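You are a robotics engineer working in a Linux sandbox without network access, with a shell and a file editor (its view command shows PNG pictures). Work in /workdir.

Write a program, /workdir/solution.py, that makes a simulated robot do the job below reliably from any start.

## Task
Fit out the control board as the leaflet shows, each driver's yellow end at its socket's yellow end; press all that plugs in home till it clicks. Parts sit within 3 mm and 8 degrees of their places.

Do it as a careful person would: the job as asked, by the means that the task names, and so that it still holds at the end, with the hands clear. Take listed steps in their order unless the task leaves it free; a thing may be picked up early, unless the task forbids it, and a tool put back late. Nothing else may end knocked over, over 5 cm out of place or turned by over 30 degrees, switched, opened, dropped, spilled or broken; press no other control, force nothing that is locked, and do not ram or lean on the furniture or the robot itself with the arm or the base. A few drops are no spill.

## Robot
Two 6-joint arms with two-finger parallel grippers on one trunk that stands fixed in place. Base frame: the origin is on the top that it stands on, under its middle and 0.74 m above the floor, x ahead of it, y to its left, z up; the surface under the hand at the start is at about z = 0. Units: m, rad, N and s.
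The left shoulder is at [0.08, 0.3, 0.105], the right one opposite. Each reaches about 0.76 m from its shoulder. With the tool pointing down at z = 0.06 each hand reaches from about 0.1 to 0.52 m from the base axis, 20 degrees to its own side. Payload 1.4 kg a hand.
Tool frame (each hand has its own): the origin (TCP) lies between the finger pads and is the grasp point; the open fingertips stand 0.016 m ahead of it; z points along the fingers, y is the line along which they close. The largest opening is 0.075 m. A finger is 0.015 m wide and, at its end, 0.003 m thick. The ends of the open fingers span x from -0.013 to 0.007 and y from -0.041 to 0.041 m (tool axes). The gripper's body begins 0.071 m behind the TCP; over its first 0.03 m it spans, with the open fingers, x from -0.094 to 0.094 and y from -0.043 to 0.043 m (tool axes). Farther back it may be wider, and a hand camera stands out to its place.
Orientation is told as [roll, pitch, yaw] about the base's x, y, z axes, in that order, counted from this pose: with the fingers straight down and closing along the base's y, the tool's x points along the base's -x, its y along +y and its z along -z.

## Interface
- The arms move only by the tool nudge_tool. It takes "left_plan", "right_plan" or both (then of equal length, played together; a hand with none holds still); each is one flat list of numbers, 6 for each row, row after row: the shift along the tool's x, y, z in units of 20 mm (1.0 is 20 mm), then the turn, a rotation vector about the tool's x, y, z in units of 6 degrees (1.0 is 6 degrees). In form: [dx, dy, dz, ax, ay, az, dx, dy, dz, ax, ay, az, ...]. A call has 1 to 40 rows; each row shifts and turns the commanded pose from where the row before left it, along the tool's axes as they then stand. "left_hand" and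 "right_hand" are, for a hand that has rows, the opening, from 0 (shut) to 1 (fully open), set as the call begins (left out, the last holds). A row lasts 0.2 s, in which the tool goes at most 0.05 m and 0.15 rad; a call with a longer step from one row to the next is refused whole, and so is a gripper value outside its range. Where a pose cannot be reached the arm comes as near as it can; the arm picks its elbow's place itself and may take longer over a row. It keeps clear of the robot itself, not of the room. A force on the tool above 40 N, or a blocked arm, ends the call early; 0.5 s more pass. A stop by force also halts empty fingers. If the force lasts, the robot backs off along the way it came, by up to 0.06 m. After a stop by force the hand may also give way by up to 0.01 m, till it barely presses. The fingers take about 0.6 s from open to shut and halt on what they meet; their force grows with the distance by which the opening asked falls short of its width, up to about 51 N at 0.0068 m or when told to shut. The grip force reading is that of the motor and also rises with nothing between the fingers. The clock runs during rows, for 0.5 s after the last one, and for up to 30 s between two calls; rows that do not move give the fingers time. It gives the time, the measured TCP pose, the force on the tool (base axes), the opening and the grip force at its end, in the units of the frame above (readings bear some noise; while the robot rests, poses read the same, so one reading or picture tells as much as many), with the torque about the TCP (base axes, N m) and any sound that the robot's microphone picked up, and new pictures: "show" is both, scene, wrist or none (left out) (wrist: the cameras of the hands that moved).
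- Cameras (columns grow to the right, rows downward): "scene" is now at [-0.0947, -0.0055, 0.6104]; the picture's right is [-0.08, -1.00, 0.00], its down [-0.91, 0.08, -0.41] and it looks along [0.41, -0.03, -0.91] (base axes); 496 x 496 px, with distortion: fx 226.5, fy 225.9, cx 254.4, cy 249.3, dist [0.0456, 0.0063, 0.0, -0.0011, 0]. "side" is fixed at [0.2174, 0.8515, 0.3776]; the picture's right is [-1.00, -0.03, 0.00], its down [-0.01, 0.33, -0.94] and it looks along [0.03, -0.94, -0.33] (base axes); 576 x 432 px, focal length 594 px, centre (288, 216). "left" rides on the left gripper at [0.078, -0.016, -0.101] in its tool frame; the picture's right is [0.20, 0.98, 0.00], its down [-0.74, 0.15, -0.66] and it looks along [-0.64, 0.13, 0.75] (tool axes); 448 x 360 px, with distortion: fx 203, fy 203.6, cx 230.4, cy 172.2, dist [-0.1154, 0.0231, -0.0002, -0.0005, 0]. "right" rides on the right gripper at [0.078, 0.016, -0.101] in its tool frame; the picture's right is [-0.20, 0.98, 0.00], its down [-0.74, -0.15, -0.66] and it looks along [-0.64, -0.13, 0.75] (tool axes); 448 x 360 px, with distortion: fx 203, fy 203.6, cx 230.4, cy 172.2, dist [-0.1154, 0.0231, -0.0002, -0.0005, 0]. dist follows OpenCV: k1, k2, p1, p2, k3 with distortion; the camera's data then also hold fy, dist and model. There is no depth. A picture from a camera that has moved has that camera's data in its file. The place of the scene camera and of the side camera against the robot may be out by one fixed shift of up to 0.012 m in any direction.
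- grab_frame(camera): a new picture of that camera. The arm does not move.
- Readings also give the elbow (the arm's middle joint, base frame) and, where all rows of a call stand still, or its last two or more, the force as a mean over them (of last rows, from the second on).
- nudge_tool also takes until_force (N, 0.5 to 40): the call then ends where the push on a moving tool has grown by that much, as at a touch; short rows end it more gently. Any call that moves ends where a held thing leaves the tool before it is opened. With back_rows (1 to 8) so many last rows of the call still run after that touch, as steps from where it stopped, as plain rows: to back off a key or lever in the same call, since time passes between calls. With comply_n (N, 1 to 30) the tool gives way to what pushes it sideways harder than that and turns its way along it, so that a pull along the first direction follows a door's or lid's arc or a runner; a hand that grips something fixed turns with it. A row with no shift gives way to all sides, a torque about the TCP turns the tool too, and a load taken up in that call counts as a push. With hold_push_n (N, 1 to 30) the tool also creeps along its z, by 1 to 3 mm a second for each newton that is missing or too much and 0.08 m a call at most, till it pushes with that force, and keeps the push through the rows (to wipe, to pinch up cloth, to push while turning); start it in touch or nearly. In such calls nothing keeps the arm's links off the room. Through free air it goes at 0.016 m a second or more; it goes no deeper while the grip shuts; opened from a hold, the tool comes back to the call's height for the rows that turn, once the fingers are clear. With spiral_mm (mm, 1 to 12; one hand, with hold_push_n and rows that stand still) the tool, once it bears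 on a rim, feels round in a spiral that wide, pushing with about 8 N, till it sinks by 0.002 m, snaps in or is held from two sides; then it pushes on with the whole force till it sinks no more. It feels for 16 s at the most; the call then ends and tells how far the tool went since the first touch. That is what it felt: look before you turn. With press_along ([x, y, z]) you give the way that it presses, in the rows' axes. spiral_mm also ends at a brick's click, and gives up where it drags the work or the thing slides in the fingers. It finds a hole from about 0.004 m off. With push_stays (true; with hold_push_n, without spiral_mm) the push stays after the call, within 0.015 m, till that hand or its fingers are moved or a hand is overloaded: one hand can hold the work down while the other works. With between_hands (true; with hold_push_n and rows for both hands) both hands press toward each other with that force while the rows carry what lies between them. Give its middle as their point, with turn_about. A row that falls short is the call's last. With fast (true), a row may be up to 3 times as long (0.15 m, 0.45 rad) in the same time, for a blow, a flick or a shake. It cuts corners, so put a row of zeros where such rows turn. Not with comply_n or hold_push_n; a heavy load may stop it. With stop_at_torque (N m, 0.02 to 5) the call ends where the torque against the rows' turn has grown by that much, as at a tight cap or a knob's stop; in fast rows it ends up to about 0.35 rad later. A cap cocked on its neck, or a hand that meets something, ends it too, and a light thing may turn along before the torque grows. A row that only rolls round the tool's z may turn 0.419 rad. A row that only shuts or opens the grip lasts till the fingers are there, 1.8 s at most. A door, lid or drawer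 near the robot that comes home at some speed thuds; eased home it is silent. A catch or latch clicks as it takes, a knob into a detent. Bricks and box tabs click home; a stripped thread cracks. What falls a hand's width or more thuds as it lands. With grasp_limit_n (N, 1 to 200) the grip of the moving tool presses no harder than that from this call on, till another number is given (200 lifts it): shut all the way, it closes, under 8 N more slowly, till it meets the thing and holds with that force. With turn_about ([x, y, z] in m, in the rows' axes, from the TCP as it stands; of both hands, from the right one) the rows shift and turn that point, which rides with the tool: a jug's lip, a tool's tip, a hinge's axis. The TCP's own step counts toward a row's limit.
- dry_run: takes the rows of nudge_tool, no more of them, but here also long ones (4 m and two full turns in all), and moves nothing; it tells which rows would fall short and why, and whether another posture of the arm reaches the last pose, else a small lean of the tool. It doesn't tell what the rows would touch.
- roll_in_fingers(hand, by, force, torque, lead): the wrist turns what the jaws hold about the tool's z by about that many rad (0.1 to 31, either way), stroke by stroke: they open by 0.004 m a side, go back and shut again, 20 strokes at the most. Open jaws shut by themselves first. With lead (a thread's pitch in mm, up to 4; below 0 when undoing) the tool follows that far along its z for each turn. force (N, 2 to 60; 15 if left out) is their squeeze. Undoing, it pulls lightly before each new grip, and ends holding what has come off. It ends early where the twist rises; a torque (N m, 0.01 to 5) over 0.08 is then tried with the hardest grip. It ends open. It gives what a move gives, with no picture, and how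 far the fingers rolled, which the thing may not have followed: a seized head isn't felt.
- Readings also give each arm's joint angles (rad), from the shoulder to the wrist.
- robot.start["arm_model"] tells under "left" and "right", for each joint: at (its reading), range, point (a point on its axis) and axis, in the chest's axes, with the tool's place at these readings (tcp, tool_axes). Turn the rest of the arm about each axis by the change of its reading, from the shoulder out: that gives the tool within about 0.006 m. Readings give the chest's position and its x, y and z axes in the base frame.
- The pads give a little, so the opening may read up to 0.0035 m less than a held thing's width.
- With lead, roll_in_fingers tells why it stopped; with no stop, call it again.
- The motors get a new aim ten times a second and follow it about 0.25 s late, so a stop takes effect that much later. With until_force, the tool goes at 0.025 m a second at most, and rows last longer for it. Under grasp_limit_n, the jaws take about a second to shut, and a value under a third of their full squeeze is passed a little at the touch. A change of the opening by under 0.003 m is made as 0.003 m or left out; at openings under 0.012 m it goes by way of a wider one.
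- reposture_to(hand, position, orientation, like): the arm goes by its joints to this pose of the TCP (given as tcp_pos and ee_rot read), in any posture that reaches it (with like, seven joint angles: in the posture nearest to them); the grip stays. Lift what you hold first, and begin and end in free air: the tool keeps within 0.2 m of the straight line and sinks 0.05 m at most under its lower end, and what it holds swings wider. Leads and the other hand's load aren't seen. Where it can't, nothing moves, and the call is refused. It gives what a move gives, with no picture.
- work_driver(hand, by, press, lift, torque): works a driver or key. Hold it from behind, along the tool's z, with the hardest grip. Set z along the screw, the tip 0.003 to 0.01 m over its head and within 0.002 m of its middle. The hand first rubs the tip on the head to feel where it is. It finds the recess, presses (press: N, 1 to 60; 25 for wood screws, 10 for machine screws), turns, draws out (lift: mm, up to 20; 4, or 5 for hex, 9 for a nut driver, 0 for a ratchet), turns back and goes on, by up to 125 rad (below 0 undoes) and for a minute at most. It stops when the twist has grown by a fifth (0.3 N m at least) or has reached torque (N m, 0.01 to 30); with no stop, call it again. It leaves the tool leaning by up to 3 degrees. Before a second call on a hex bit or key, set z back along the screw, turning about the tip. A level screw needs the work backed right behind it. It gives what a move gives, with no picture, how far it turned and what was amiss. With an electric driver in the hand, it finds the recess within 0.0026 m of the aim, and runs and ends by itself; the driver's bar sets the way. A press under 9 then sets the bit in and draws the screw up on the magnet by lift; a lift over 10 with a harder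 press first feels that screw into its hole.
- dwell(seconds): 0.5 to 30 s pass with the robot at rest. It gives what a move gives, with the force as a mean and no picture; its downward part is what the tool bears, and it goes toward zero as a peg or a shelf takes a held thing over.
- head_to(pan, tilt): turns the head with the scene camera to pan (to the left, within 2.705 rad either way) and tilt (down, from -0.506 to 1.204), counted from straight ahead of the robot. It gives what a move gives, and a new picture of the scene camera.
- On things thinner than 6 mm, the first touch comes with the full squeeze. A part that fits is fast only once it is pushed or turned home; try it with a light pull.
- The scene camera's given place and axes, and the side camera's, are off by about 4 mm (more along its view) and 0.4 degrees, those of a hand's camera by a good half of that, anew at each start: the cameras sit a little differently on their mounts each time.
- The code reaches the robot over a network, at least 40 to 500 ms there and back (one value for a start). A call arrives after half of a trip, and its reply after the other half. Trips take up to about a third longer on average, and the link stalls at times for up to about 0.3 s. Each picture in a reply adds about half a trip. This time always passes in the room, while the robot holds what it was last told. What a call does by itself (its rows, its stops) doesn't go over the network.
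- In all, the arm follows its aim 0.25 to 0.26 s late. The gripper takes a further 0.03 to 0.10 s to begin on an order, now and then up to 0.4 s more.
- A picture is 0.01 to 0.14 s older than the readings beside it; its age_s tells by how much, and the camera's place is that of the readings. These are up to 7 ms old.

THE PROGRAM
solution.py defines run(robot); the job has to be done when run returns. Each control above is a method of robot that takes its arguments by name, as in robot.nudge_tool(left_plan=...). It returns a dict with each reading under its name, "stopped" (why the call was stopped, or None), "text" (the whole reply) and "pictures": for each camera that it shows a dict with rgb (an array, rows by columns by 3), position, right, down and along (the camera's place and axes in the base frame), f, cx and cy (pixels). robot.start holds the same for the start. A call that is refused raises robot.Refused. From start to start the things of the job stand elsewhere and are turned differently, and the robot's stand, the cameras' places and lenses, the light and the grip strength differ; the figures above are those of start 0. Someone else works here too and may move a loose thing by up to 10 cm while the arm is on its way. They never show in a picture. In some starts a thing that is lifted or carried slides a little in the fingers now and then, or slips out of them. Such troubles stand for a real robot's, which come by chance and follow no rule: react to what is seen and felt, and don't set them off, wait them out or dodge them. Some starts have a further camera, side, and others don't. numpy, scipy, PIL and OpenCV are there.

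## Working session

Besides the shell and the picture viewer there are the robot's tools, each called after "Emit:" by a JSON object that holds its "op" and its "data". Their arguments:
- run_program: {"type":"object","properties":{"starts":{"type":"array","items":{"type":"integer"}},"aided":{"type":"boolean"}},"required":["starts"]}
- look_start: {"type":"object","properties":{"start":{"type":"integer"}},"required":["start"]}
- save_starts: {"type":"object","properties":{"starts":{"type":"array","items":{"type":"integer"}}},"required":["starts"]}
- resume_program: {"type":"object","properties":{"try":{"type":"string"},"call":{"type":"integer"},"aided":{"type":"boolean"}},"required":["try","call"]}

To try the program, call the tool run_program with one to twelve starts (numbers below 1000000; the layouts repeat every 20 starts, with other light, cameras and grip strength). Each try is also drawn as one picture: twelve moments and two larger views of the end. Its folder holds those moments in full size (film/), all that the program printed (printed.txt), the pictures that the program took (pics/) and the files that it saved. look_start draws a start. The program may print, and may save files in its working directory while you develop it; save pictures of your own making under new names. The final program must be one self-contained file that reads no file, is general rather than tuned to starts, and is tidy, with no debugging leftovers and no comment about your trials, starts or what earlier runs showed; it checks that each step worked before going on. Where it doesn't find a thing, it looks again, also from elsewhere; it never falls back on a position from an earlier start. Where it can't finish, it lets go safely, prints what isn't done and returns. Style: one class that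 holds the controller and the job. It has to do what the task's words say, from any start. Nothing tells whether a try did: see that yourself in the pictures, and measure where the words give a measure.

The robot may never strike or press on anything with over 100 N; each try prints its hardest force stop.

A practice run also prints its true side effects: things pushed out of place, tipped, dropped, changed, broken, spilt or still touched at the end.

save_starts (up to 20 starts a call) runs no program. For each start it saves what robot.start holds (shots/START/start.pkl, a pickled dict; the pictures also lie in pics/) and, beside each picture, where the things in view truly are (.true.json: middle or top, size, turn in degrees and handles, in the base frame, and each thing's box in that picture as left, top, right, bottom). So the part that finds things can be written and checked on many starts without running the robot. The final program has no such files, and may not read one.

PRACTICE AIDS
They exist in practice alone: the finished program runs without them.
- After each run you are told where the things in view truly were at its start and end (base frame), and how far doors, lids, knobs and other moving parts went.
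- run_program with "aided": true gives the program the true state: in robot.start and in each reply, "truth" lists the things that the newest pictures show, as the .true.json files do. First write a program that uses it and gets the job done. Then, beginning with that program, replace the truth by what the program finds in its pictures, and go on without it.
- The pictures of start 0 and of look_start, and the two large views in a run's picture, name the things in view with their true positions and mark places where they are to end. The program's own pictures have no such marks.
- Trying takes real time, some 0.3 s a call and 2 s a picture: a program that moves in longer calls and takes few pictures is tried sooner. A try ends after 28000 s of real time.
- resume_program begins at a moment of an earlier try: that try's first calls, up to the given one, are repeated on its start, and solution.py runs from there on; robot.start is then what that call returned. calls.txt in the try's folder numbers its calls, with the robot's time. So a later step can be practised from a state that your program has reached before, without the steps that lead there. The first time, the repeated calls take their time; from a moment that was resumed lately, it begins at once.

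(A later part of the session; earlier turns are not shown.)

```bash
cd /workdir; cat src/d_vision.py
```

```text
from c_models import *


# ---------------------------------------------------------------- drawing

def lens_of(f, fy, cx, cy, dist, size):
    """A camera's optics, with the rays of its pixels at single and double density."""
    lens = Record(K=np.array([[f, 0, cx], [0, fy, cy], [0, 0, 1]]), f=f, dist=np.array(dist, float), size=size, rays={})
    for fine in (1, 2):
        col, row = np.meshgrid(np.arange(size[0] * fine), np.arange(size[1] * fine))
        jitter = (np.stack([row, col], -1) * 0.381966 % 1 - 0.5) * (fine > 1)
        rays = rays_of(lens, (np.stack([col, row], -1) + 0.5 + jitter) / fine - 0.5).astype(F32)
        lens.rays[fine] = rays[..., 0].copy(), rays[..., 1].copy()
    (uy, ux), (vy, vx) = map(np.gradient, lens.rays[1])
    lens.stretch = np.stack([vy, -uy, -vx, ux], -1) / (ux * vy - uy * vx)[..., None]
    lens.widest = 1.05 * float(np.hypot(*lens.rays[1]).max())
    return lens


def rays_of(lens, px):
    px = np.asarray(px, float)
    flat = cv2.undistortPointsIter(px.reshape(-1, 1, 2), lens.K, lens.dist, None, None, (1, 12, 0))
    return np.concatenate([flat.reshape(px.shape), np.ones(px.shape[:-1] + (1,))], -1)


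def pixels(lens, P):
    depth = np.maximum(P[..., 2], 1e-3)
    x, y = P[..., 0] / depth, P[..., 1] / depth
    r2 = np.minimum(x * x + y * y, lens.widest ** 2)
    k1, k2, p1, p2, k3 = lens.dist
    gain = 1 + r2 * (k1 + r2 * (k2 + r2 * k3))
    return np.stack([lens.K[0, 0] * (x * gain + p2 * r2) + lens.K[0, 2],
                     lens.K[1, 1] * (y * gain + p1 * r2) + lens.K[1, 2]], -1)


def in_picture(lens, px, border=0):
    return ((px >= border) & (px <= np.subtract(lens.size, 1 + border))).all(-1)


def flow(lens, P, pivot):
    """Pixels of camera points, and how they move with a twist about the pivot."""
    px = pixels(lens, P)
    return px, np.moveaxis(pixels(lens, carry(twist(np.eye(6) * 1e-4, pivot), P)) - px, 0, -1) / 1e-4


def window_of(lens, P, pad):
    px = pixels(lens, P)
    return np.clip([px.min(0) - pad, px.max(0) + pad + 1], 0, lens.size).astype(int)


def crop(image, window, fine=1):
    (x0, y0), (x1, y1) = window * fine
    return image[y0:y1, x0:x1]


def blur(image, sigma):
    return cv2.GaussianBlur(image, (0, 0), sigma).reshape(image.shape) if sigma > 0 else image


def halved(image):
    small = cv2.resize(image, (image.shape[1] // 2, image.shape[0] // 2), interpolation=cv2.INTER_AREA)
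    return small.reshape(small.shape[:2] + image.shape[2:])


def render(lens, window, shape, X, others=()):
    """Keys and inverse depth of a shape at double density; other shapes hide it. X leads into the camera's frame."""
    U, V = (crop(g, window, 2) for g in lens.rays[2])
    nearness, keys = np.zeros(U.shape, F32), np.zeros(U.shape, np.uint8)
    for rank, (body, Y) in enumerate([(shape, X), *others]):
        if rank == 1:
            screen = np.where(nearness > 0, nearness * (1 + 0.001 * nearness), np.inf)
        verts = carry(Y, body.verts)
        px = pixels(lens, verts)
        low, high = np.minimum.reduceat(px, body.firsts), np.maximum.reduceat(px, body.firsts)
        pad = 1 + np.minimum(((high - low).max(1, keepdims=True) / 45) ** 2, 200)
        boxes = np.clip(2 * (np.stack([low - pad, high + pad + 1], 1) - window[0]), 0, U.shape[::-1]).astype(int)
        shown = (boxes[:, 1] > boxes[:, 0]).all(1) & (np.maximum.reduceat(verts[:, 2], body.firsts) > 0.01)
        for k in np.flatnonzero(shown):
            p, box = body.pieces[k], boxes[k]
            normals = p.normals @ Y[:3, :3].T
            d = p.offsets + normals @ Y[:3, 3]
            planes = (normals / np.where(abs(d) < 1e-9, 1e-9, d)[:, None]).astype(F32)
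            u, v, far = crop(U, box), crop(V, box), crop(screen if rank else nearness, box).copy()
            near, ids = np.full(u.shape, np.inf, F32), np.ones(u.shape, np.uint8)
            for a, front, key in zip(planes, d < 0, p.ids):
                w = a[0] * u + a[1] * v + a[2]
                if not front:
                    np.maximum(far, w, out=far)
                    continue
                if not rank:
                    np.copyto(ids, key, where=w < near)
                np.minimum(near, w, out=near)
            hit = (near > far) & (d < 0).any()
            np.copyto(crop(keys, box), ids, where=hit)
            if not rank:
                np.copyto(crop(nearness, box), near, where=hit)
    return keys, nearness


# ---------------------------------------------------------------- fitting a shape to a picture

def filled_in(values, weight, sigma):
    """A smooth estimate of the values from the weighted pixels, taken from farther off where there are none."""
    rows, cols = weight.shape
    sums = blur(np.concatenate([values * weight[..., None], weight[..., None]], -1), sigma)
    wide = cv2.resize(blur(cv2.resize(sums, (cols // 3 + 1, rows // 3 + 1)), sigma), (cols, rows))
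    sums = sums + 0.02 * wide + 1e-4 * wide.mean((0, 1))
    return sums[..., :-1] / (sums[..., -1:] + 1e-12)


def compare(view, shape, X, others, pivot, soft):
    """Normal equations for the twist that brings the drawn shape onto the picture; shades are fitted along."""
    lens, sigma = view.lens, np.hypot(view.blur, soft)
    window = window_of(lens, carry(X, shape.verts), 6 + 3 * soft)
    if np.diff(window, axis=0).min() < 8:
        return None
    keys, nearness = render(lens, window, shape, X, others)
    shown = np.flatnonzero(np.bincount(keys.ravel(), minlength=3)[2:]) + 2
    cover = np.stack([blur(halved((keys == k).astype(F32)), sigma) for k in (0, 1, *shown)], -1)
    back, known, cover = cover[..., 0], np.clip(1 - 8 * cover[..., 1], 0, 1), cover[..., 2:]
    image = blur(crop(view.rgb, window), soft)
    moments = np.concatenate([image, (image * image).sum(-1, keepdims=True)], -1)
    ground = filled_in(moments, known * (back > 0.97), 1.5 + soft)
    unrest, ground = np.maximum(ground[..., 3] - (ground[..., :3] ** 2).sum(-1), 0), ground[..., :3]
    weight = known * (back < 0.97) / (1 + back * back * unrest / 300)
    used = weight > 0
    if (used & (back < 0.5)).sum() < 12:
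        return None

    a, y, trust, paints = cover[used], (image - back[..., None] * ground)[used], weight[used], shape.colours[shown]
    gain = ((a @ paints * y).sum() + 1) / (((a @ paints) ** 2).sum() + 1)
    stiffness = 1.5 + 15 * soft
    for _ in range(2):
        aw = a.T * trust
        colours = np.linalg.solve(aw @ a + stiffness * np.eye(len(shown)), aw @ y + stiffness * gain * paints)
        trust = weight[used] / (1 + ((y - a @ colours) ** 2).sum(1) / 1500)
    drawn = cover @ colours.astype(F32) + back[..., None] * ground
    rest = image - drawn
    for k in np.flatnonzero((weight[used] @ a > 150) & (soft < 1)):
        drawn += cover[..., k, None] * filled_in(rest, known * cover[..., k] ** 4 + F32(1e-6), 3 + soft)
    rest = image - drawn
    error = (rest * rest).sum(-1)

    gx, gy = (cv2.Sobel(drawn, -1, *d, ksize=1) / 2 for d in ((1, 0), (0, 1)))
    noise = 60 + 0.02 * (gx * gx + gy * gy).sum(-1)
    near = cv2.dilate(nearness, np.ones((int(4 * sigma + 2) | 1,) * 2, np.uint8))[1::2, 1::2]
    used &= near > 0
    u, v = (crop(g, window)[used][:, None] for g in lens.rays[1])
    near, stretch, gx, gy = near[used][:, None], crop(lens.stretch, window)[used], gx[used], gy[used]
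    gu, gv = gx * stretch[:, :1] + gy * stretch[:, 2:3], gx * stretch[:, 1:2] + gy * stretch[:, 3:]
    pull = -np.stack([gu, gv, -gu * u - gv * v], -1) * near[..., None]
    lever = np.stack([u, v, 1 + 0 * u], -1) / near[..., None] - pivot
    J = np.concatenate([pull, np.cross(lever, pull)], -1).reshape(-1, 6)
    Jw = J.T * np.repeat((weight / (noise + blur(error, 1.0)))[used], 3)
    info, pull = Jw @ J, Jw @ rest[used].ravel()
    # Neighbouring pixels err alike, so no fit is believed to better than a part of a pixel.
    sharpness = np.trace(info[:2, :2]) / 2 * (norm(pivot) / lens.f) ** 2
    scale = 1 / (4 + sharpness * (shape.blunt * (1 + soft)) ** 2)
    misfit, plain = np.log1p(error / noise), np.log1p(((image - blur(image, 1.5 + soft)) ** 2).sum(-1) / 60)
    return Record(info=info * scale, pull=pull * scale, cost=float((weight * misfit).sum() / weight.sum()),
                  edges=float((known * (back < 0.995) * (plain - misfit)).sum()))


def align(view, shape, X, others, belief, softs):
    """The pose near X that best fits both the picture and the belief, with the last normal equations."""
    firmness, fit = np.linalg.inv(belief.cov), None
    for soft, steps in softs:
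        for _ in range(steps):
            fit = compare(view, shape, X, others, belief.pivot, soft)
            if fit is None:
                return None
            fit.X = X
            step = np.linalg.solve(fit.info + firmness, fit.pull - firmness @ gap(X, belief.X, belief.pivot))
            X = twist(1.4 * step, belief.pivot) @ X
            if step @ fit.info @ step < 0.3:
                break
    return fit


def align_all(shots, shape, X, softs, tilt=0.4):
    """Fits a shape in the base frame to several pictures, each of whose cameras may be slightly off."""
    firm, loose = np.linalg.inv(scatter(0.0008, 0.005)), np.linalg.inv(scatter(0.008, [tilt, tilt, 0.4]))
    start, poses = X, [X] * len(shots)
    for soft in softs:
        pivot, terms = carry(X, shape.middle), []
        total, pull = loose.copy(), -loose @ gap(X, start, pivot)
        for shot, Y in zip(shots, poses):
            fit = compare(shot.view, shape, shot.into @ Y, shot.others, carry(shot.into, pivot), soft)
            axes, off = np.kron(np.eye(2), shot.into[:3, :3]), gap(Y, X, pivot)
            info, own = (axes.T @ fit.info @ axes, fit.pull @ axes) if fit else (0 * firm, 0 * off)
            give = np.linalg.inv(info + firm)
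            total += firm @ give @ info
            pull += firm @ give @ (own + info @ off)
            terms.append((give, own - firm @ off))
        step = np.linalg.solve(total, pull)
        poses = [twist(1.4 * give @ (own + firm @ step), pivot) @ Y for (give, own), Y in zip(terms, poses)]
        X = twist(1.4 * step, pivot) @ X
    return X, poses, np.linalg.inv(total)


def traits(rgb):
    grey = rgb.mean(-1, keepdims=True)
    return np.concatenate([(rgb[..., :2] - rgb[..., 1:]) * (110 / (grey + 35)), 45 * np.log(grey + 18)], -1)


def outline(lens, shape, X, others):
    """Points of a shape where its paints are seen to end, in its own frame, and their normals in the picture."""
    window = window_of(lens, carry(X, shape.verts), 4)
    if np.diff(window, axis=0).min() < 4:
        return [], []
    keys, nearness = render(lens, window, shape, X, others)
    masks, free = shape.named[keys], cv2.erode((keys != 1).astype(np.uint8), np.ones((5, 5), np.uint8), borderValue=0) > 0
    inner = cv2.erode(masks, cv2.getStructuringElement(cv2.MORPH_CROSS, (3, 3))).reshape(masks.shape)
    edge = np.nonzero((masks > inner) & free[..., None])
    normals = -unit(np.stack([slope[edge] for slope in np.gradient(blur(masks, 1.5), axis=(1, 0))], -1) + 1e-9)
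    px = (np.c_[edge[1], edge[0]] + 0.5 + 0.5 * normals) / 2 - 0.5 + window[0]
    return (carry(inv(X), rays_of(lens, px) / nearness[edge[:2]][:, None]), normals) if len(px) else ([], [])


def trace(view, shape, others, belief, rng):
    """The pose within the belief at which a shape's outline lies best on the picture's edges, whatever its shading."""
    look, firmness, best, cov = traits(view.rgb), np.linalg.inv(belief.cov), np.zeros(6), 2 * belief.cov
    for soft, count in ((1.5, 2400), (1.0, 1200), (0.6, 1000), (0.4, 800), (0.4, 800)):
        points, normals = outline(view.lens, shape, twist(best, belief.pivot) @ belief.X, others)
        length = len(points) / 2
        if length < 20:
            return None
        points, normals = points[::len(points) // 150 + 1], normals[::len(points) // 150 + 1]
        tries = np.r_[[best], rng.multivariate_normal(best, cov, count, method='eigh')]
        px = pixels(view.lens, carry(twist(tries, belief.pivot) @ belief.X, points)).astype(F32)
        slope = sum(cv2.remap(slope, px, None, cv2.INTER_LINEAR) * n[:, None]
                    for slope, n in zip(np.gradient(blur(look, soft), axis=(1, 0)), normals.T.astype(F32)))
        strength = np.log1p((slope * slope).sum(-1) / 4)
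        score = strength.mean(1) - 0.01 * (tries @ firmness * tries).sum(1)
        top = np.argsort(-score)[:count // 40]
        best = tries[top[0]]
        cov = (tries[top] - best).T @ (tries[top] - best) / len(top) + belief.cov / 500
    X = twist(tries[top[:5]].mean(0), belief.pivot) @ belief.X
    J = np.einsum('ni,nij->nj', normals, flow(view.lens, carry(X, points), belief.pivot)[1])
    weight = np.minimum(strength[top[0]] / 4, 1) ** 2 / len(points) / (0.15 ** 2 + 4 / length)
    return Record(X=X, score=score[top[0]], length=length, info=J.T * weight @ J, pull=np.zeros(6))


def peak_offset(before, at, after):
    return (before - after) / (2 * (before - 2 * at + after) - 1e-9)


def lock(view, shape, X, others, cov, pivot, reach):
    """Moves a large shape onto the picture by matching patches round its marks; also tells how many of how many agree."""
    lens = view.lens
    keys, _ = render(lens, np.array([(0, 0), lens.size]), shape, X, others)
    colours = shape.colours * np.array([1 if k[1] in (5, -1) else 0.6 for k in shape.keys], F32)[:, None]
    hidden, want = halved((keys == 1).astype(F32)), traits(blur(halved(colours[keys]), 0.8))
    have = cv2.copyMakeBorder(traits(blur(view.rgb, 0.5)), *[reach] * 4, cv2.BORDER_REPLICATE)
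    marks, found, tried = carry(X, shape.marks), [], 0
    for mark, px in zip(marks, pixels(lens, marks)):
        if mark[2] < 0.03 or not in_picture(lens, px, 3):
            continue
        window = window_of(lens, mark[None], np.clip(0.015 * lens.f / mark[2], 5, 22))
        if crop(hidden, window).mean() > 0.1:
            continue
        tried += 1
        match = cv2.matchTemplate(crop(have, window + [[0], [2 * reach]]), crop(want, window), cv2.TM_CCOEFF_NORMED)
        j, i = np.unravel_index(match.argmax(), match.shape)
        if match[j, i] > 0.4 and 0 < i < 2 * reach and 0 < j < 2 * reach:
            offset = i + peak_offset(*match[j, i - 1:i + 2]), j + peak_offset(*match[j - 1:j + 2, i])
            found.append([*mark, *(px + offset - reach)])
    if len(found) < 3:
        return X, 0, tried
    marks, seen = np.hsplit(np.array(found), [3])
    px, J = flow(lens, marks, pivot)
    firmness = np.linalg.inv(cov)
    picks = np.random.default_rng(0).random((150, len(marks))).argsort()[:, :3]
    At = J[picks].reshape(-1, 6, 6).transpose(0, 2, 1)
    steps = np.linalg.solve(At @ At.transpose(0, 2, 1) + firmness, At @ (seen - px)[picks].reshape(-1, 6, 1))[..., 0]
    error = ((seen - px - np.einsum('nij,kj->kni', J, steps)) ** 2).sum(-1)
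    step = steps[np.argmin(np.minimum(error, 6).sum(1) + 0.3 * (steps @ firmness * steps).sum(1))]
    for _ in range(5):
        px, J = flow(lens, carry(twist(step, pivot), marks), pivot)
        error = ((seen - px) ** 2).sum(-1)
        Jw = J / (1 + error[:, None, None] / 1.5) ** 2
        step += np.linalg.solve(np.einsum('nij,nik->jk', Jw, J) + firmness,
                                np.einsum('nij,ni->j', Jw, seen - px) - firmness @ step)
    return twist(step, pivot) @ X, int((error < 2).sum()), tried


# ---------------------------------------------------------------- finding a shape by its colours

def unlikeness(look, colour, shadow):
    """How unlike the traits of each pixel are to a colour, lit or in shadow at some cost; from 0 to 2.5."""
    least = 2.5
    for shade, cost in ((np.array(colour), 0), (np.multiply(colour, [0.5, 0.44, 0.37]) + [7, 5, 3], shadow)):
        own = traits(shade.astype(F32))
        vivid = np.r_[own[:2] - 11, 0]
        spread = np.diag([3.3, 3.3, 12]) ** 2 + np.outer(vivid, vivid) / 20
        off = (look - own) @ np.linalg.cholesky(np.linalg.inv(spread)).astype(F32)
        least = np.minimum(least, cost + 1.2 * np.log1p((off * off).sum(-1) / 3))
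    return least


def evidence(rgb, paints, grounds):
    """How much each pixel speaks for each paint rather than for one of the background colours."""
    look = traits(rgb)
    ground = np.min([unlikeness(look, colour, 0.8) for colour in grounds], 0)
    signs = np.stack([ground - unlikeness(look, PAINT[paint], 0.2) for paint in paints], -1)
    if 'steel' in paints:  # It mirrors the other paints.
        steel = signs[..., paints.index('steel')]
        np.maximum(steel, signs.max(-1) - 0.4, out=steel)
    return signs


def grounds_round(view, spot, radius):
    """The main colours in a ring round a camera point."""
    ring = spin(Z_AXIS, np.arange(48) * np.pi / 24)[:, None, :, 0] * radius * np.array([1.05, 1.2, 1.35, 1.5])[:, None]
    px = np.clip(pixels(view.lens, spot + ring @ facing(spot).T), 0, np.subtract(view.lens.size, 1)).astype(int)
    samples = view.rgb[px[..., 1], px[..., 0]].reshape(-1, 3)
    cv2.setRNGSeed(0)
    _, labels, colours = cv2.kmeans(samples, 4, None, (1, 8, 0), 2, cv2.KMEANS_PP_CENTERS)
    return colours[np.bincount(labels.ravel(), minlength=4) > 0.12 * len(samples)] + 1


def stencils_of(shape, size=28, count=160):
    """Where a shape's paints show from many sides."""
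    if shape.stencils is None:
        cell = 2.15 * shape.radius / size
        lens = lens_of(0.2 / cell, 0.2 / cell, size / 2 - 0.5, size / 2 - 0.5, np.zeros(5), (size, size))
        k = np.arange(count)
        sides = np.swapaxes(spin(Z_AXIS, k * 2.399963) @ spin(Y_AXIS, np.arccos(1 - (2 * k + 1) / count)), 1, 2)
        window = np.array([(0, 0), lens.size])
        keys = [render(lens, window, shape, pose(R, 0.2 * Z_AXIS - R @ shape.middle))[0] for R in sides]
        masks = np.array([halved(shape.named[k]).ravel() for k in keys])
        shape.stencils = Record(size=size, cell=cell, sides=sides, masks=masks)
    return shape.stencils


def guesses(view, shape, spot, grounds, up, keep, turns=24, slack=6):
    """Likely poses of a shape whose middle is near a camera point; those that lie flat are favoured."""
    stencils = stencils_of(shape)
    size, wide = stencils.size, stencils.size + 2 * slack
    steps = (np.arange(wide) - wide / 2 + 0.5) * stencils.cell
    plane = np.stack([*np.meshgrid(steps, steps), np.zeros((wide, wide))], -1).reshape(-1, 3)
    rolls = facing(spot) @ spin(Z_AXIS, np.arange(turns) * 2 * np.pi / turns)
    points = carry(pose(rolls, spot), plane).reshape(-1, 3)
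    window = window_of(view.lens, points, 2)
    if np.diff(window, axis=0).min() < 4:
        return []
    signs = evidence(crop(view.rgb, window), shape.names, grounds) * crop(view.open, window)[..., None]
    signs = blur(signs, 0.5 * stencils.cell * view.lens.f / norm(spot))
    px = (pixels(view.lens, points) - window[0]).astype(F32).reshape(-1, wide, 2)
    patches = np.stack([cv2.remap(s.copy(), px, None, cv2.INTER_LINEAR) for s in np.moveaxis(signs, -1, 0)], -1)
    patches = patches.reshape(turns, wide, wide, -1)
    shifts = np.array([(i, j) for i in range(0, 2 * slack + 1, 2) for j in range(0, 2 * slack + 1, 2)])
    scores = np.stack([patches[:, j:j + size, i:i + size].reshape(turns, -1) @ stencils.masks.T for i, j in shifts])
    centres = carry(pose(rolls, spot), np.pad(shifts[scores.argmax(0)] - slack, [(0, 0), (0, 0), (0, 1)]) * stencils.cell)
    R, scores = (rolls[:, None] @ stencils.sides).reshape(-1, 3, 3), scores.max(0).ravel()
    scores = scores + 0.15 * abs(scores.max()) * abs(up @ R).max(1) ** 8
    found = []
    for _ in range(keep):
        k = scores.argmax()
        found.append(pose(R[k], centres.reshape(-1, 3)[k] - R[k] @ shape.middle))
        for twin in shape.twins:
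            scores[(R * (R[k] @ twin[:3, :3])).sum((1, 2)) > 1 + 2 * np.cos(0.6)] = -np.inf
    return found


def merit(view, shape, X, others, grounds, reach=0):
    """The best shift of a shape in the picture within reach, the evidence for it, and the pixels it covers."""
    window = window_of(view.lens, carry(X, shape.verts), 2)
    if np.diff(window, axis=0).min() < 4:
        return X, 0, 0
    masks = halved(shape.named[render(view.lens, window, shape, X, others)[0]])
    wide = window + [[-reach], [reach]]
    inside = np.clip(wide, 0, view.lens.size)
    signs = evidence(crop(view.rgb, inside), shape.names, grounds) * crop(view.open, inside)[..., None]
    signs = np.pad(signs, [*abs(wide - inside).T[::-1], (0, 0)])
    match = sum(cv2.matchTemplate(signs[..., k], masks[..., k], cv2.TM_CCORR) for k in range(masks.shape[-1]))
    j, i = np.unravel_index(match.argmax(), match.shape)
    middle = carry(X, shape.middle)
    ray = rays_of(view.lens, pixels(view.lens, middle) + (i - reach, j - reach))
    return shifted(X, unit(ray) * norm(middle) - middle), float(match[j, i]), float(masks.sum())


PLAN_CELL, PLAN_LOW, PLAN_HIGH = 0.003, np.array([0, -0.7]), np.array([0.8, 0.7])


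def plan_pixels(view, camera, height):
    """For the cells of a level grid over the table: their pixels, and whether the picture shows them."""
    x, y = np.meshgrid(*map(np.arange, PLAN_LOW, PLAN_HIGH, [PLAN_CELL] * 2))
    P = carry(inv(camera), np.stack([x, y, np.full(x.shape, height)], -1).reshape(-1, 3)).reshape(x.shape + (3,))
    px = pixels(view.lens, P).astype(F32)
    shown = in_picture(view.lens, px, 1) & (norm(P[..., :2]) < view.lens.widest * P[..., 2])
    return px * shown[..., None], shown * cv2.remap(view.open, px * shown[..., None], None, cv2.INTER_LINEAR)


def plan_of(views, height, paints, grounds):
    """The evidence for each paint on a level grid, as the mean over pictures given with their cameras."""
    total, weight = 0, 0.05
    for view, camera in views:
        px, shown = plan_pixels(view, camera, height)
        signs = evidence(cv2.remap(view.rgb, px, None, cv2.INTER_LINEAR), paints, grounds)
        total, weight = total + signs * shown[..., None], weight + shown[..., None]
    return (total / weight).astype(F32)


def plan_search(plan, shape, paints, yaws, lying=np.eye(3)):
    """For each turn about the vertical: how well a shape's top view fits the plan at best, and its pose there."""
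    size = 2 * int(shape.radius / PLAN_CELL) + 3
    lens = lens_of(5 / PLAN_CELL, 5 / PLAN_CELL, size // 2, size // 2, np.zeros(5), (size, size))
    top_view = pose(DOWN @ lying, 5 * Z_AXIS - DOWN @ lying @ shape.middle)
    masks = halved(shape.named[render(lens, np.array([(0, 0), lens.size]), shape, top_view)[0]])[:, ::-1]
    found = []
    for yaw in yaws:
        turn = cv2.getRotationMatrix2D((size // 2, size // 2), -np.degrees(yaw), 1)
        match = sum(cv2.filter2D(plan[..., k], -1, cv2.warpAffine(masks[..., shape.names.index(paint)], turn, (size, size)),
                                 borderType=cv2.BORDER_CONSTANT) for k, paint in enumerate(paints))
        j, i = np.unravel_index(match.argmax(), match.shape)
        R = spin(Z_AXIS, yaw) @ lying
        origin = PLAN_LOW + np.array([i, j]) * PLAN_CELL - (R @ shape.middle)[:2]
        found.append((float(match[j, i]), pose(R, [*origin, -(shape.verts @ R[2]).min()])))
    return sorted(found, key=lambda f: -f[0])
```

```bash
cd /workdir; cat src/e_filter.py src/g_survey.py
```

```text
from d_vision import *


# ---------------------------------------------------------------- the controller and the job

# Errors of an arm in the filter's state: joint offsets, their drift with posture, sag per N m, camera mount, base.
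OFFSET, DRIFT, SAG, MOUNT, BASE = (np.arange(k, min(k + 6, 27)) for k in range(0, 27, 6))
DRIFT_SIZE = 0.0025
ARM_ERRORS = np.r_[np.radians([0.8, 0.7, 0.9, 4, 2.2, 3.2]), [DRIFT_SIZE] * 6, np.array([1, 1, 1.5, 3, 5, 5]) * 1e-3,
                   [0.0028] * 3, [0.003] * 3, [0.0025] * 3]
USUAL_SAG = np.array([0, 0.5, 1.5, 3.5, 2, 0]) * 1e-3
FIRST = {'left': 0, 'right': 27, 'scene': 54, 'things': 60}


def arm_scatter(hand):
    """Covariance of an arm's errors: whatever its joints' offsets are, its readings are nearly right at home."""
    home = joints_for(hand, pose(DOWN, [0.4, 0.3 * SIDE[hand], 0.12]))[0]
    mix = np.diag(ARM_ERRORS)
    mix[BASE, :6] = (tool_at(hand, home) - tool_at(hand, home + mix[:6, :6] / 100))[:, :3, 3].T * 100
    return mix @ mix.T


class Setback(Exception):
    """A step did not work; the caller may try it again."""


class Job:
    """Holds what is known about the robot and the table, moves the arms and fits the parts."""

    def setup(self, robot):
        self.robot = robot
        self.rng = np.random.default_rng(0)
        self.lenses, self.gains, self.things = {}, {}, []
        self.state = np.zeros(FIRST['things'])
        self.cov = np.diag(np.r_[np.zeros(FIRST['scene']), [0.008] * 3, [0.007] * 3] ** 2)
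        for hand in HANDS:
            cells = slice(FIRST[hand], FIRST[hand] + len(ARM_ERRORS))
            self.cov[cells, cells] = arm_scatter(hand)
        self.mounts = {h: inv(tool_reading(robot.start, h)) @ camera_reading(robot.start['pictures'][h]) for h in HANDS}
        self.q, self.opening, self.aims, self.fences, self.hints, self.clicks = {}, {}, {}, [], [], 0
        self.balls = {hand: hand_balls(hand, (0.006, 0.014, 0.035)) for hand in HANDS}
        self.close_balls = {hand: hand_balls(hand, (0.004, 0.016, 0.05)) for hand in HANDS}
        self.note(robot.start)
        self.board, self.leaflet = self.add('control board', board_shape()), self.add('leaflet', leaflet_shape())
        self.trays = {hand: self.add('parts board', parts_board_shape(hand)) for hand in HANDS}
        self.steps = leaflet_steps()
        self.parts = [self.add(step.shape.kind, step.shape) for step in self.steps]

    # ------------------------------------------------------------ the filter

    def add(self, name, shape, **more):
        thing = Record(name=name, shape=shape, X=None, holder=None, cells=np.arange(6) + len(self.state), **more)
        self.state, self.cov = np.pad(self.state, (0, 6)), np.pad(self.cov, (0, 6))
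        self.things.append(thing)
        return thing

    def place(self, thing, X, cov, holder=None):
        """Starts the estimate of a thing anew, in the frame of the table or of the hand or board that holds it."""
        thing.X, thing.holder = X, holder
        self.cov[thing.cells], self.cov[:, thing.cells] = 0, 0
        self.loosen(thing, cov)

    def loosen(self, thing, cov):
        self.cov[np.ix_(thing.cells, thing.cells)] += cov

    def note(self, reply):
        """Takes in the readings of a reply."""
        self.reply = reply
        self.clicks += any(sound in str(reply.get('heard')) for sound in ('snap', 'click'))
        for hand in HANDS:
            q = joints_for(hand, tool_reading(reply, hand))[0]
            moved = norm(q - self.q.get(hand, q))
            if moved > 0.002:
                kept, cells = 0.96 * np.exp(-moved / 0.8), FIRST[hand] + DRIFT
                self.state[cells] *= kept
                self.cov[cells] *= kept
                self.cov[:, cells] *= kept
                self.cov[cells, cells] += (1 - kept ** 2) * DRIFT_SIZE ** 2
            self.q[hand], self.opening[hand] = q, reply[hand + '_gripper_width']

    def joint_errors(self, hand, q, state):
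        e = state[..., FIRST[hand]:]
        return e[..., OFFSET] + e[..., DRIFT] + (e[..., SAG] + USUAL_SAG) * gravity_torques(hand, q)

    def links(self, hand, q, state=None):
        """Where the links and the tool truly are at these joint readings."""
        state = self.state if state is None else state
        return shifted(link_frames(hand, q + self.joint_errors(hand, q, state)), state[..., None, FIRST[hand] + BASE])

    def tool(self, hand, state=None):
        return self.links(hand, self.q[hand], state)[..., -1, :, :]

    def joints(self, hand, M):
        """The joint readings at which the tool truly is at these poses, and their room to the limits."""
        true, room = joints_for(hand, shifted(M, -self.state[FIRST[hand] + BASE]))
        q = true - self.joint_errors(hand, true - self.joint_errors(hand, true, self.state), self.state)
        return q, np.minimum(room, joint_room(q))

    def mount(self, hand, state):
        return twist(state[..., FIRST[hand] + MOUNT], self.mounts[hand][:3, 3]) @ self.mounts[hand]

    def camera(self, view, state=None):
        """The frame in which a measurement is made: that of a picture's camera, or the control board's for a touch."""
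        state = self.state if state is None else state
        if view is self.board:
            return self.where(self.board, state)
        if view.name == 'scene':
            return twist(state[..., FIRST['scene']:FIRST['things']], view.given[:3, 3]) @ view.given
        return self.links(view.name, view.q[view.name], state)[..., -1, :, :] @ self.mount(view.name, state)

    def where(self, thing, state=None):
        """A thing's pose in the base frame."""
        X = thing.X
        if state is not None and len(thing.cells):
            X = twist(state[..., thing.cells], carry(X, thing.shape.middle)) @ X
        if thing.holder is None:
            return X
        return (self.tool(thing.holder, state) if thing.holder in HANDS else self.where(self.board, state)) @ X

    def middle(self, thing):
        return carry(self.where(thing), thing.shape.middle)

    def belief(self, thing, view, state=None, pivot=None):
        """A thing's pose as a camera should see it, how that depends on the state, and how sure it is."""
        state = self.state if state is None else state
        cells = np.unique(np.r_[:FIRST['things'], self.board.cells, thing.cells])
        states = np.tile(state, (len(cells) + 1, 1))
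        states[np.arange(len(cells)) + 1, cells] += 1e-4
        X = inv(self.camera(view, states)) @ self.where(thing, states)
        pivot = carry(X[0], thing.shape.middle) if pivot is None else pivot
        J = np.zeros((6, len(state)))
        J[:, cells] = gap(X[1:], X[0], pivot).T / 1e-4
        return Record(X=X[0], pivot=pivot, J=J, cov=J @ self.cov @ J.T + 1e-10 * np.eye(6))

    def fuse(self, thing, view, fit, pivot):
        """Updates the whole state with the fit of one thing in one picture."""
        state = self.state
        for _ in range(3):
            belief = self.belief(thing, view, state, pivot)
            miss = gap(fit.X, belief.X, pivot) + belief.J @ (state - self.state)
            gain = self.cov @ belief.J.T @ np.linalg.inv(np.eye(6) + fit.info @ belief.cov)
            state = self.state + gain @ (fit.pull + fit.info @ miss)
        self.cov -= gain @ fit.info @ belief.J @ self.cov
        self.state, self.cov = state, (self.cov + self.cov.T) / 2
        for other in self.things:
            if other.X is not None:
                other.X = twist(state[other.cells], carry(other.X, other.shape.middle)) @ other.X
            state[other.cells] = 0

    # ------------------------------------------------------------ pictures

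    def view_of(self, name, picture):
        """A picture at full and at half size."""
        views, rgb = [], picture['rgb'].astype(F32) * self.gains.get(name, F32(1))
        for k in (1, 2):
            optics = (picture['f'] / k, picture.get('fy', picture['f']) / k, (picture['cx'] + 0.5) / k - 0.5,
                      (picture['cy'] + 0.5) / k - 0.5, tuple(picture.get('dist', [0] * 5)), rgb.shape[1::-1])
            if optics not in self.lenses:
                self.lenses[optics] = lens_of(*optics)
            views.append(Record(name=name, rgb=rgb, lens=self.lenses[optics], blur=0.65 if k == 1 else 0.4,
                                given=camera_reading(picture), q=dict(self.q), opening=dict(self.opening),
                                open=np.ones(rgb.shape[:2], F32)))
            rgb = halved(rgb)
        views[0].half = views[1]
        return views[0]

    def balance(self, name, picture):
        """Sets a camera's colour gains so that the wood in its picture has its usual colour."""
        view = self.masked(self.view_of(name, picture))
        px, shown = plan_pixels(view, self.camera(view), 0)
        near = (shown > 0.99)[60:-60, 35:190]
        rgb = cv2.remap(view.rgb, px, None, cv2.INTER_LINEAR)[60:-60, 35:190][near]
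        wood = rgb[(rgb[:, 0] > 1.05 * rgb[:, 1]) & (rgb[:, 1] > 1.1 * rgb[:, 2]) & (rgb[:, 0] > 70)]
        self.gains[name] = (np.array(PAINT['wood']) / np.median(wood, 0)).astype(F32)

    def masked(self, view, thing=None, things=None):
        """The view with what the robot and known things cover marked as not open."""
        others = self.others(view, thing, things)
        keys, _ = render(view.half.lens, np.array([(0, 0), view.half.lens.size]), BACKDROP, np.eye(4), others)
        covered = cv2.dilate((keys == 1).astype(np.uint8), np.ones((3, 3), np.uint8))
        view.open = 1 - cv2.resize(covered.astype(F32), view.lens.size)
        return view

    def arm_shapes(self, hand, view=None):
        """An arm and its hand as they stand now, or as they stood for a picture."""
        frames = self.links(hand, (view or self).q[hand])
        return list(zip(ARM_SHAPES, frames)) + [(hand_shape(hand, (view or self).opening[hand]), frames[-1])]

    def others(self, view, thing=None, things=None):
        """What may hide a thing in a picture, in the camera's frame."""
        shapes = [(t.shape, shifted(self.where(t), -0.003 * Z_AXIS * (t in self.trays.values())))
                  for t in (self.things if things is None else things) if t is not thing and t.X is not None]
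        shapes += self.arm_shapes('left', view) + self.arm_shapes('right', view)
        into = inv(self.camera(view))
        return [(shape, into @ X) for shape, X in shapes]

    def sight_fingers(self, view):
        """Learns how the camera sits on its hand from the fingers in its picture."""
        hand = view.name
        fingers = Record(shape=hand_shape(hand, self.opening[hand]), X=np.eye(4), holder=hand, cells=np.arange(0))
        belief = self.belief(fingers, view)
        fit = align(view.half, fingers.shape, belief.X, [], belief, [(4, 10), (2, 8), (0.8, 4)])
        fit = fit and align(view, fingers.shape, fit.X, [], belief, [(0, 6)])
        if fit:
            self.fuse(fingers, view, fit, belief.pivot)

    def sight_large(self, thing, view):
        """Measures the control board or a parts board in a picture; tells whether it is there, or None if little shows."""
        belief, others, shape = self.belief(thing, view), self.others(view, thing), thing.shape
        px, J = flow(view.lens, carry(belief.X, shape.marks), belief.pivot)
        shown = in_picture(view.lens, px, 5) & (carry(belief.X, shape.marks)[:, 2] > 0.03)
        if shown.sum() < 3:
            return None
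        doubt = np.sqrt(np.einsum('nij,jk,nik->n', J, belief.cov, J)[shown].max())
        X = belief.X
        if doubt > 3:
            X = lock(view.half, shape, X, others, belief.cov, belief.pivot, int(min(doubt + 3, 26)))[0]
        X, agree, tried = lock(view, shape, X, others, belief.cov + scatter(0.001, 0.005), belief.pivot, 8)
        seen = agree >= min(5, 1 + len(shape.marks) // 4, 3 if doubt < 4 and 2 * agree >= tried else 5)
        glimpsed = thing is self.board and 2 < tried <= 8 and doubt < 6
        if seen or glimpsed:
            fit = align(view, shape, X, others, belief, [(0, 4)]) if seen else align(view, shape, belief.X, others, belief, [(1, 5), (0, 5)])
        if not (seen or glimpsed) or not fit:
            if thing is self.board: self.log('large-no', thing.name, view.name, 'doubt', doubt, 'agree', agree, tried)
            return False if tried > 8 else None
        miss = gap(fit.X, belief.X, belief.pivot)
        self.log('large', thing.name, view.name, 'doubt', doubt, 'agree', agree, tried, 'cost', fit.cost, 'miss', miss * 1e3, 'chi', miss @ np.linalg.solve(belief.cov, miss))
        self.fuse(thing, view, fit, belief.pivot)
        return seen or None

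    def log(self, *words):
        print(*[np.round(w, 2) if isinstance(w, (float, np.ndarray, np.floating)) else w for w in words], flush=True)
from f_motion import *

GROUNDS = [PAINT[name] for name in ('wood', 'grain', 'ply', 'paper')]
ON_TABLE = scatter([0.01, 0.01, 1e-4], [5e-4, 5e-4, 0.05])
PLAN_X, PLAN_Y = np.meshgrid(*map(np.arange, PLAN_LOW, PLAN_HIGH, [PLAN_CELL] * 2))


class Job(Job):
    # ------------------------------------------------------------ looking round

    def snap(self, name):
        """A new picture from a camera at rest."""
        if name == 'scene':
            return self.view_of(name, self.robot.grab_frame(camera=name)['pictures'][name])
        return self.view_of(name, self.nudge(name, show='wrist')['pictures'][name])

    def plan(self, views, height, paints, grounds=GROUNDS):
        return plan_of([(view, self.camera(view)) for view in views], height, paints, grounds)

    def find_board(self, view):
        """Searches a whole picture for the control board; tells whether it was found."""
        paints, before = ['pcb', 'black', 'yellow', 'case'], (self.board.X, self.cov.copy())
        plan = self.plan([self.masked(view, things=[self.leaflet])], 0.046, paints)
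        for _, X in plan_search(plan, self.board.shape, paints, np.arange(60) * np.pi / 30)[:4]:
            self.place(self.board, X, ON_TABLE)
            if self.sight_large(self.board, view):
                return True
        self.board.X, self.cov = before
        return False

    def sight_board(self, view):
        """Measures the control board in a picture; if it has been moved, it is searched for and the step is given up."""
        seen = self.sight_large(self.board, view)
        if seen is False:
            scene = self.snap('scene')
            if not self.sight_large(self.board, scene) and (self.find_board(scene) or self.find_board(view)):
                raise Setback('the control board has been moved')
        return seen

    def find_leaflet(self, view):
        plan = np.clip(3 * self.plan([self.masked(view, self.leaflet)], 0, ['paper'], GROUNDS[:3]), -1, 1)
        plan[PLAN_X < self.board.X[0, 3] + 0.06] = 0
        found = plan_search(np.concatenate([plan, -plan], -1), LEAFLET_FOOT, ['paper', 'wood'], np.radians(np.arange(-20, 21, 2)))
        self.place(self.leaflet, shifted(found[0][1], -0.008 * X_AXIS), 0)

    def from_above(self, hand, spot):
        """A picture of a spot on the table from well above."""
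        self.viewpoint(hand, np.array([*spot, 0.035]), 0.22, 0.32, lambda side, far: 4 * (1 - side[:, 2]) + 3 * far)
        return self.snap(hand)

    def overview(self, hand):
        """Pictures that cover a hand's side of the table; the arm is calibrated on the control board meanwhile."""
        views = [self.from_above(hand, self.board.X[:2, 3])]
        self.sight_board(views[0])
        for x, out in ((0.2, 0.17), (0.42, 0.2), (0.42, 0.38), (0.22, 0.38)):
            views.append(self.from_above(hand, self.rng.normal((x, self.board.X[1, 3] + SIDE[hand] * out), 0.01)))
            self.sight_large(self.board, views[-1])
        return [self.masked(view, things=[self.board, self.leaflet]) for view in views]

    def find_tray(self, hand, views):
        """Finds a parts board by its pink holders."""
        tray = self.trays[hand]
        plan = self.plan(views, 0.018, ['pink', 'ply'], [PAINT[name] for name in ('wood', 'grain', 'paper', 'orange', 'scarlet')])
        plan[..., 0] = 4 * np.maximum(plan[..., 0] - np.maximum(plan[..., 1], 0), -0.2)
        plan[..., 1] = 0.3 * np.clip(plan[..., 1], -0.3, 0.3)
        plan[SIDE[hand] * (PLAN_Y - self.board.X[1, 3]) < 0] = 0
        found = plan_search(plan, tray.shape, ['pink', 'ply'], np.radians(np.arange(-120, -59, 2)))
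        if tray.X is not None and norm(carry(found[0][1], tray.shape.marks) - carry(tray.X, tray.shape.marks)).max() > 0.025:
            self.forget_loose()
        self.place(tray, found[0][1], ON_TABLE)

    def forget_loose(self):
        for part in self.parts:
            if part.holder is None:
                part.X = None

    def fence_in(self, tall, spots=()):
        """Keeps the arms over the table, above a height while it is unknown what stands there, and off some spots."""
        y = self.board.X[1, 3] / MM
        walls = [block((-300, 900), (y - 900, y - 640), (0, 900)), block((-300, 900), (y + 640, y + 900), (0, 900))]
        walls += [block(span(spot[0] / MM, 28), span(spot[1] / MM, 28), (0, 45)) for spot in spots]
        self.fences = [(solid(walls + [block((130, 800), (-900, 900), (-10, tall / MM))]), np.eye(4))]

    def first_look(self):
        """Sets the cameras' colours and finds the control board and the leaflet; tells whether it could."""
        for name in ('scene', *HANDS):
            self.balance(name, self.robot.start['pictures'][name])
        scene = self.view_of('scene', self.robot.start['pictures']['scene'])
        for pan, tilt in ((0, 1.0), (0.3, 1.1), (-0.3, 1.1), (0, 1.15)):
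            if self.find_board(scene):
                self.find_leaflet(scene)
                return True
            scene = self.view_of('scene', self.robot.head_to(pan=pan, tilt=tilt)['pictures']['scene'])
        return False

    def survey(self):
        """Pictures of the whole table, in which the parts boards are found."""
        self.fence_in(0.065)
        for hand in HANDS:
            self.rest(hand)
        sweep = [self.masked(self.snap('scene'), things=[self.board, self.leaflet])]
        for hand in HANDS:
            views = self.overview(hand)
            mean = dict(self.reply['pictures'][hand], rgb=np.mean([view.rgb for view in views], 0) / self.gains[hand])
            self.sight_fingers(self.view_of(hand, mean))
            self.find_tray(hand, views + sweep[:1])
            for view in views:
                self.sight_large(self.trays[hand], view)
            sweep += views
            self.rest(hand)
        self.fence_in(0)
        return sweep
```

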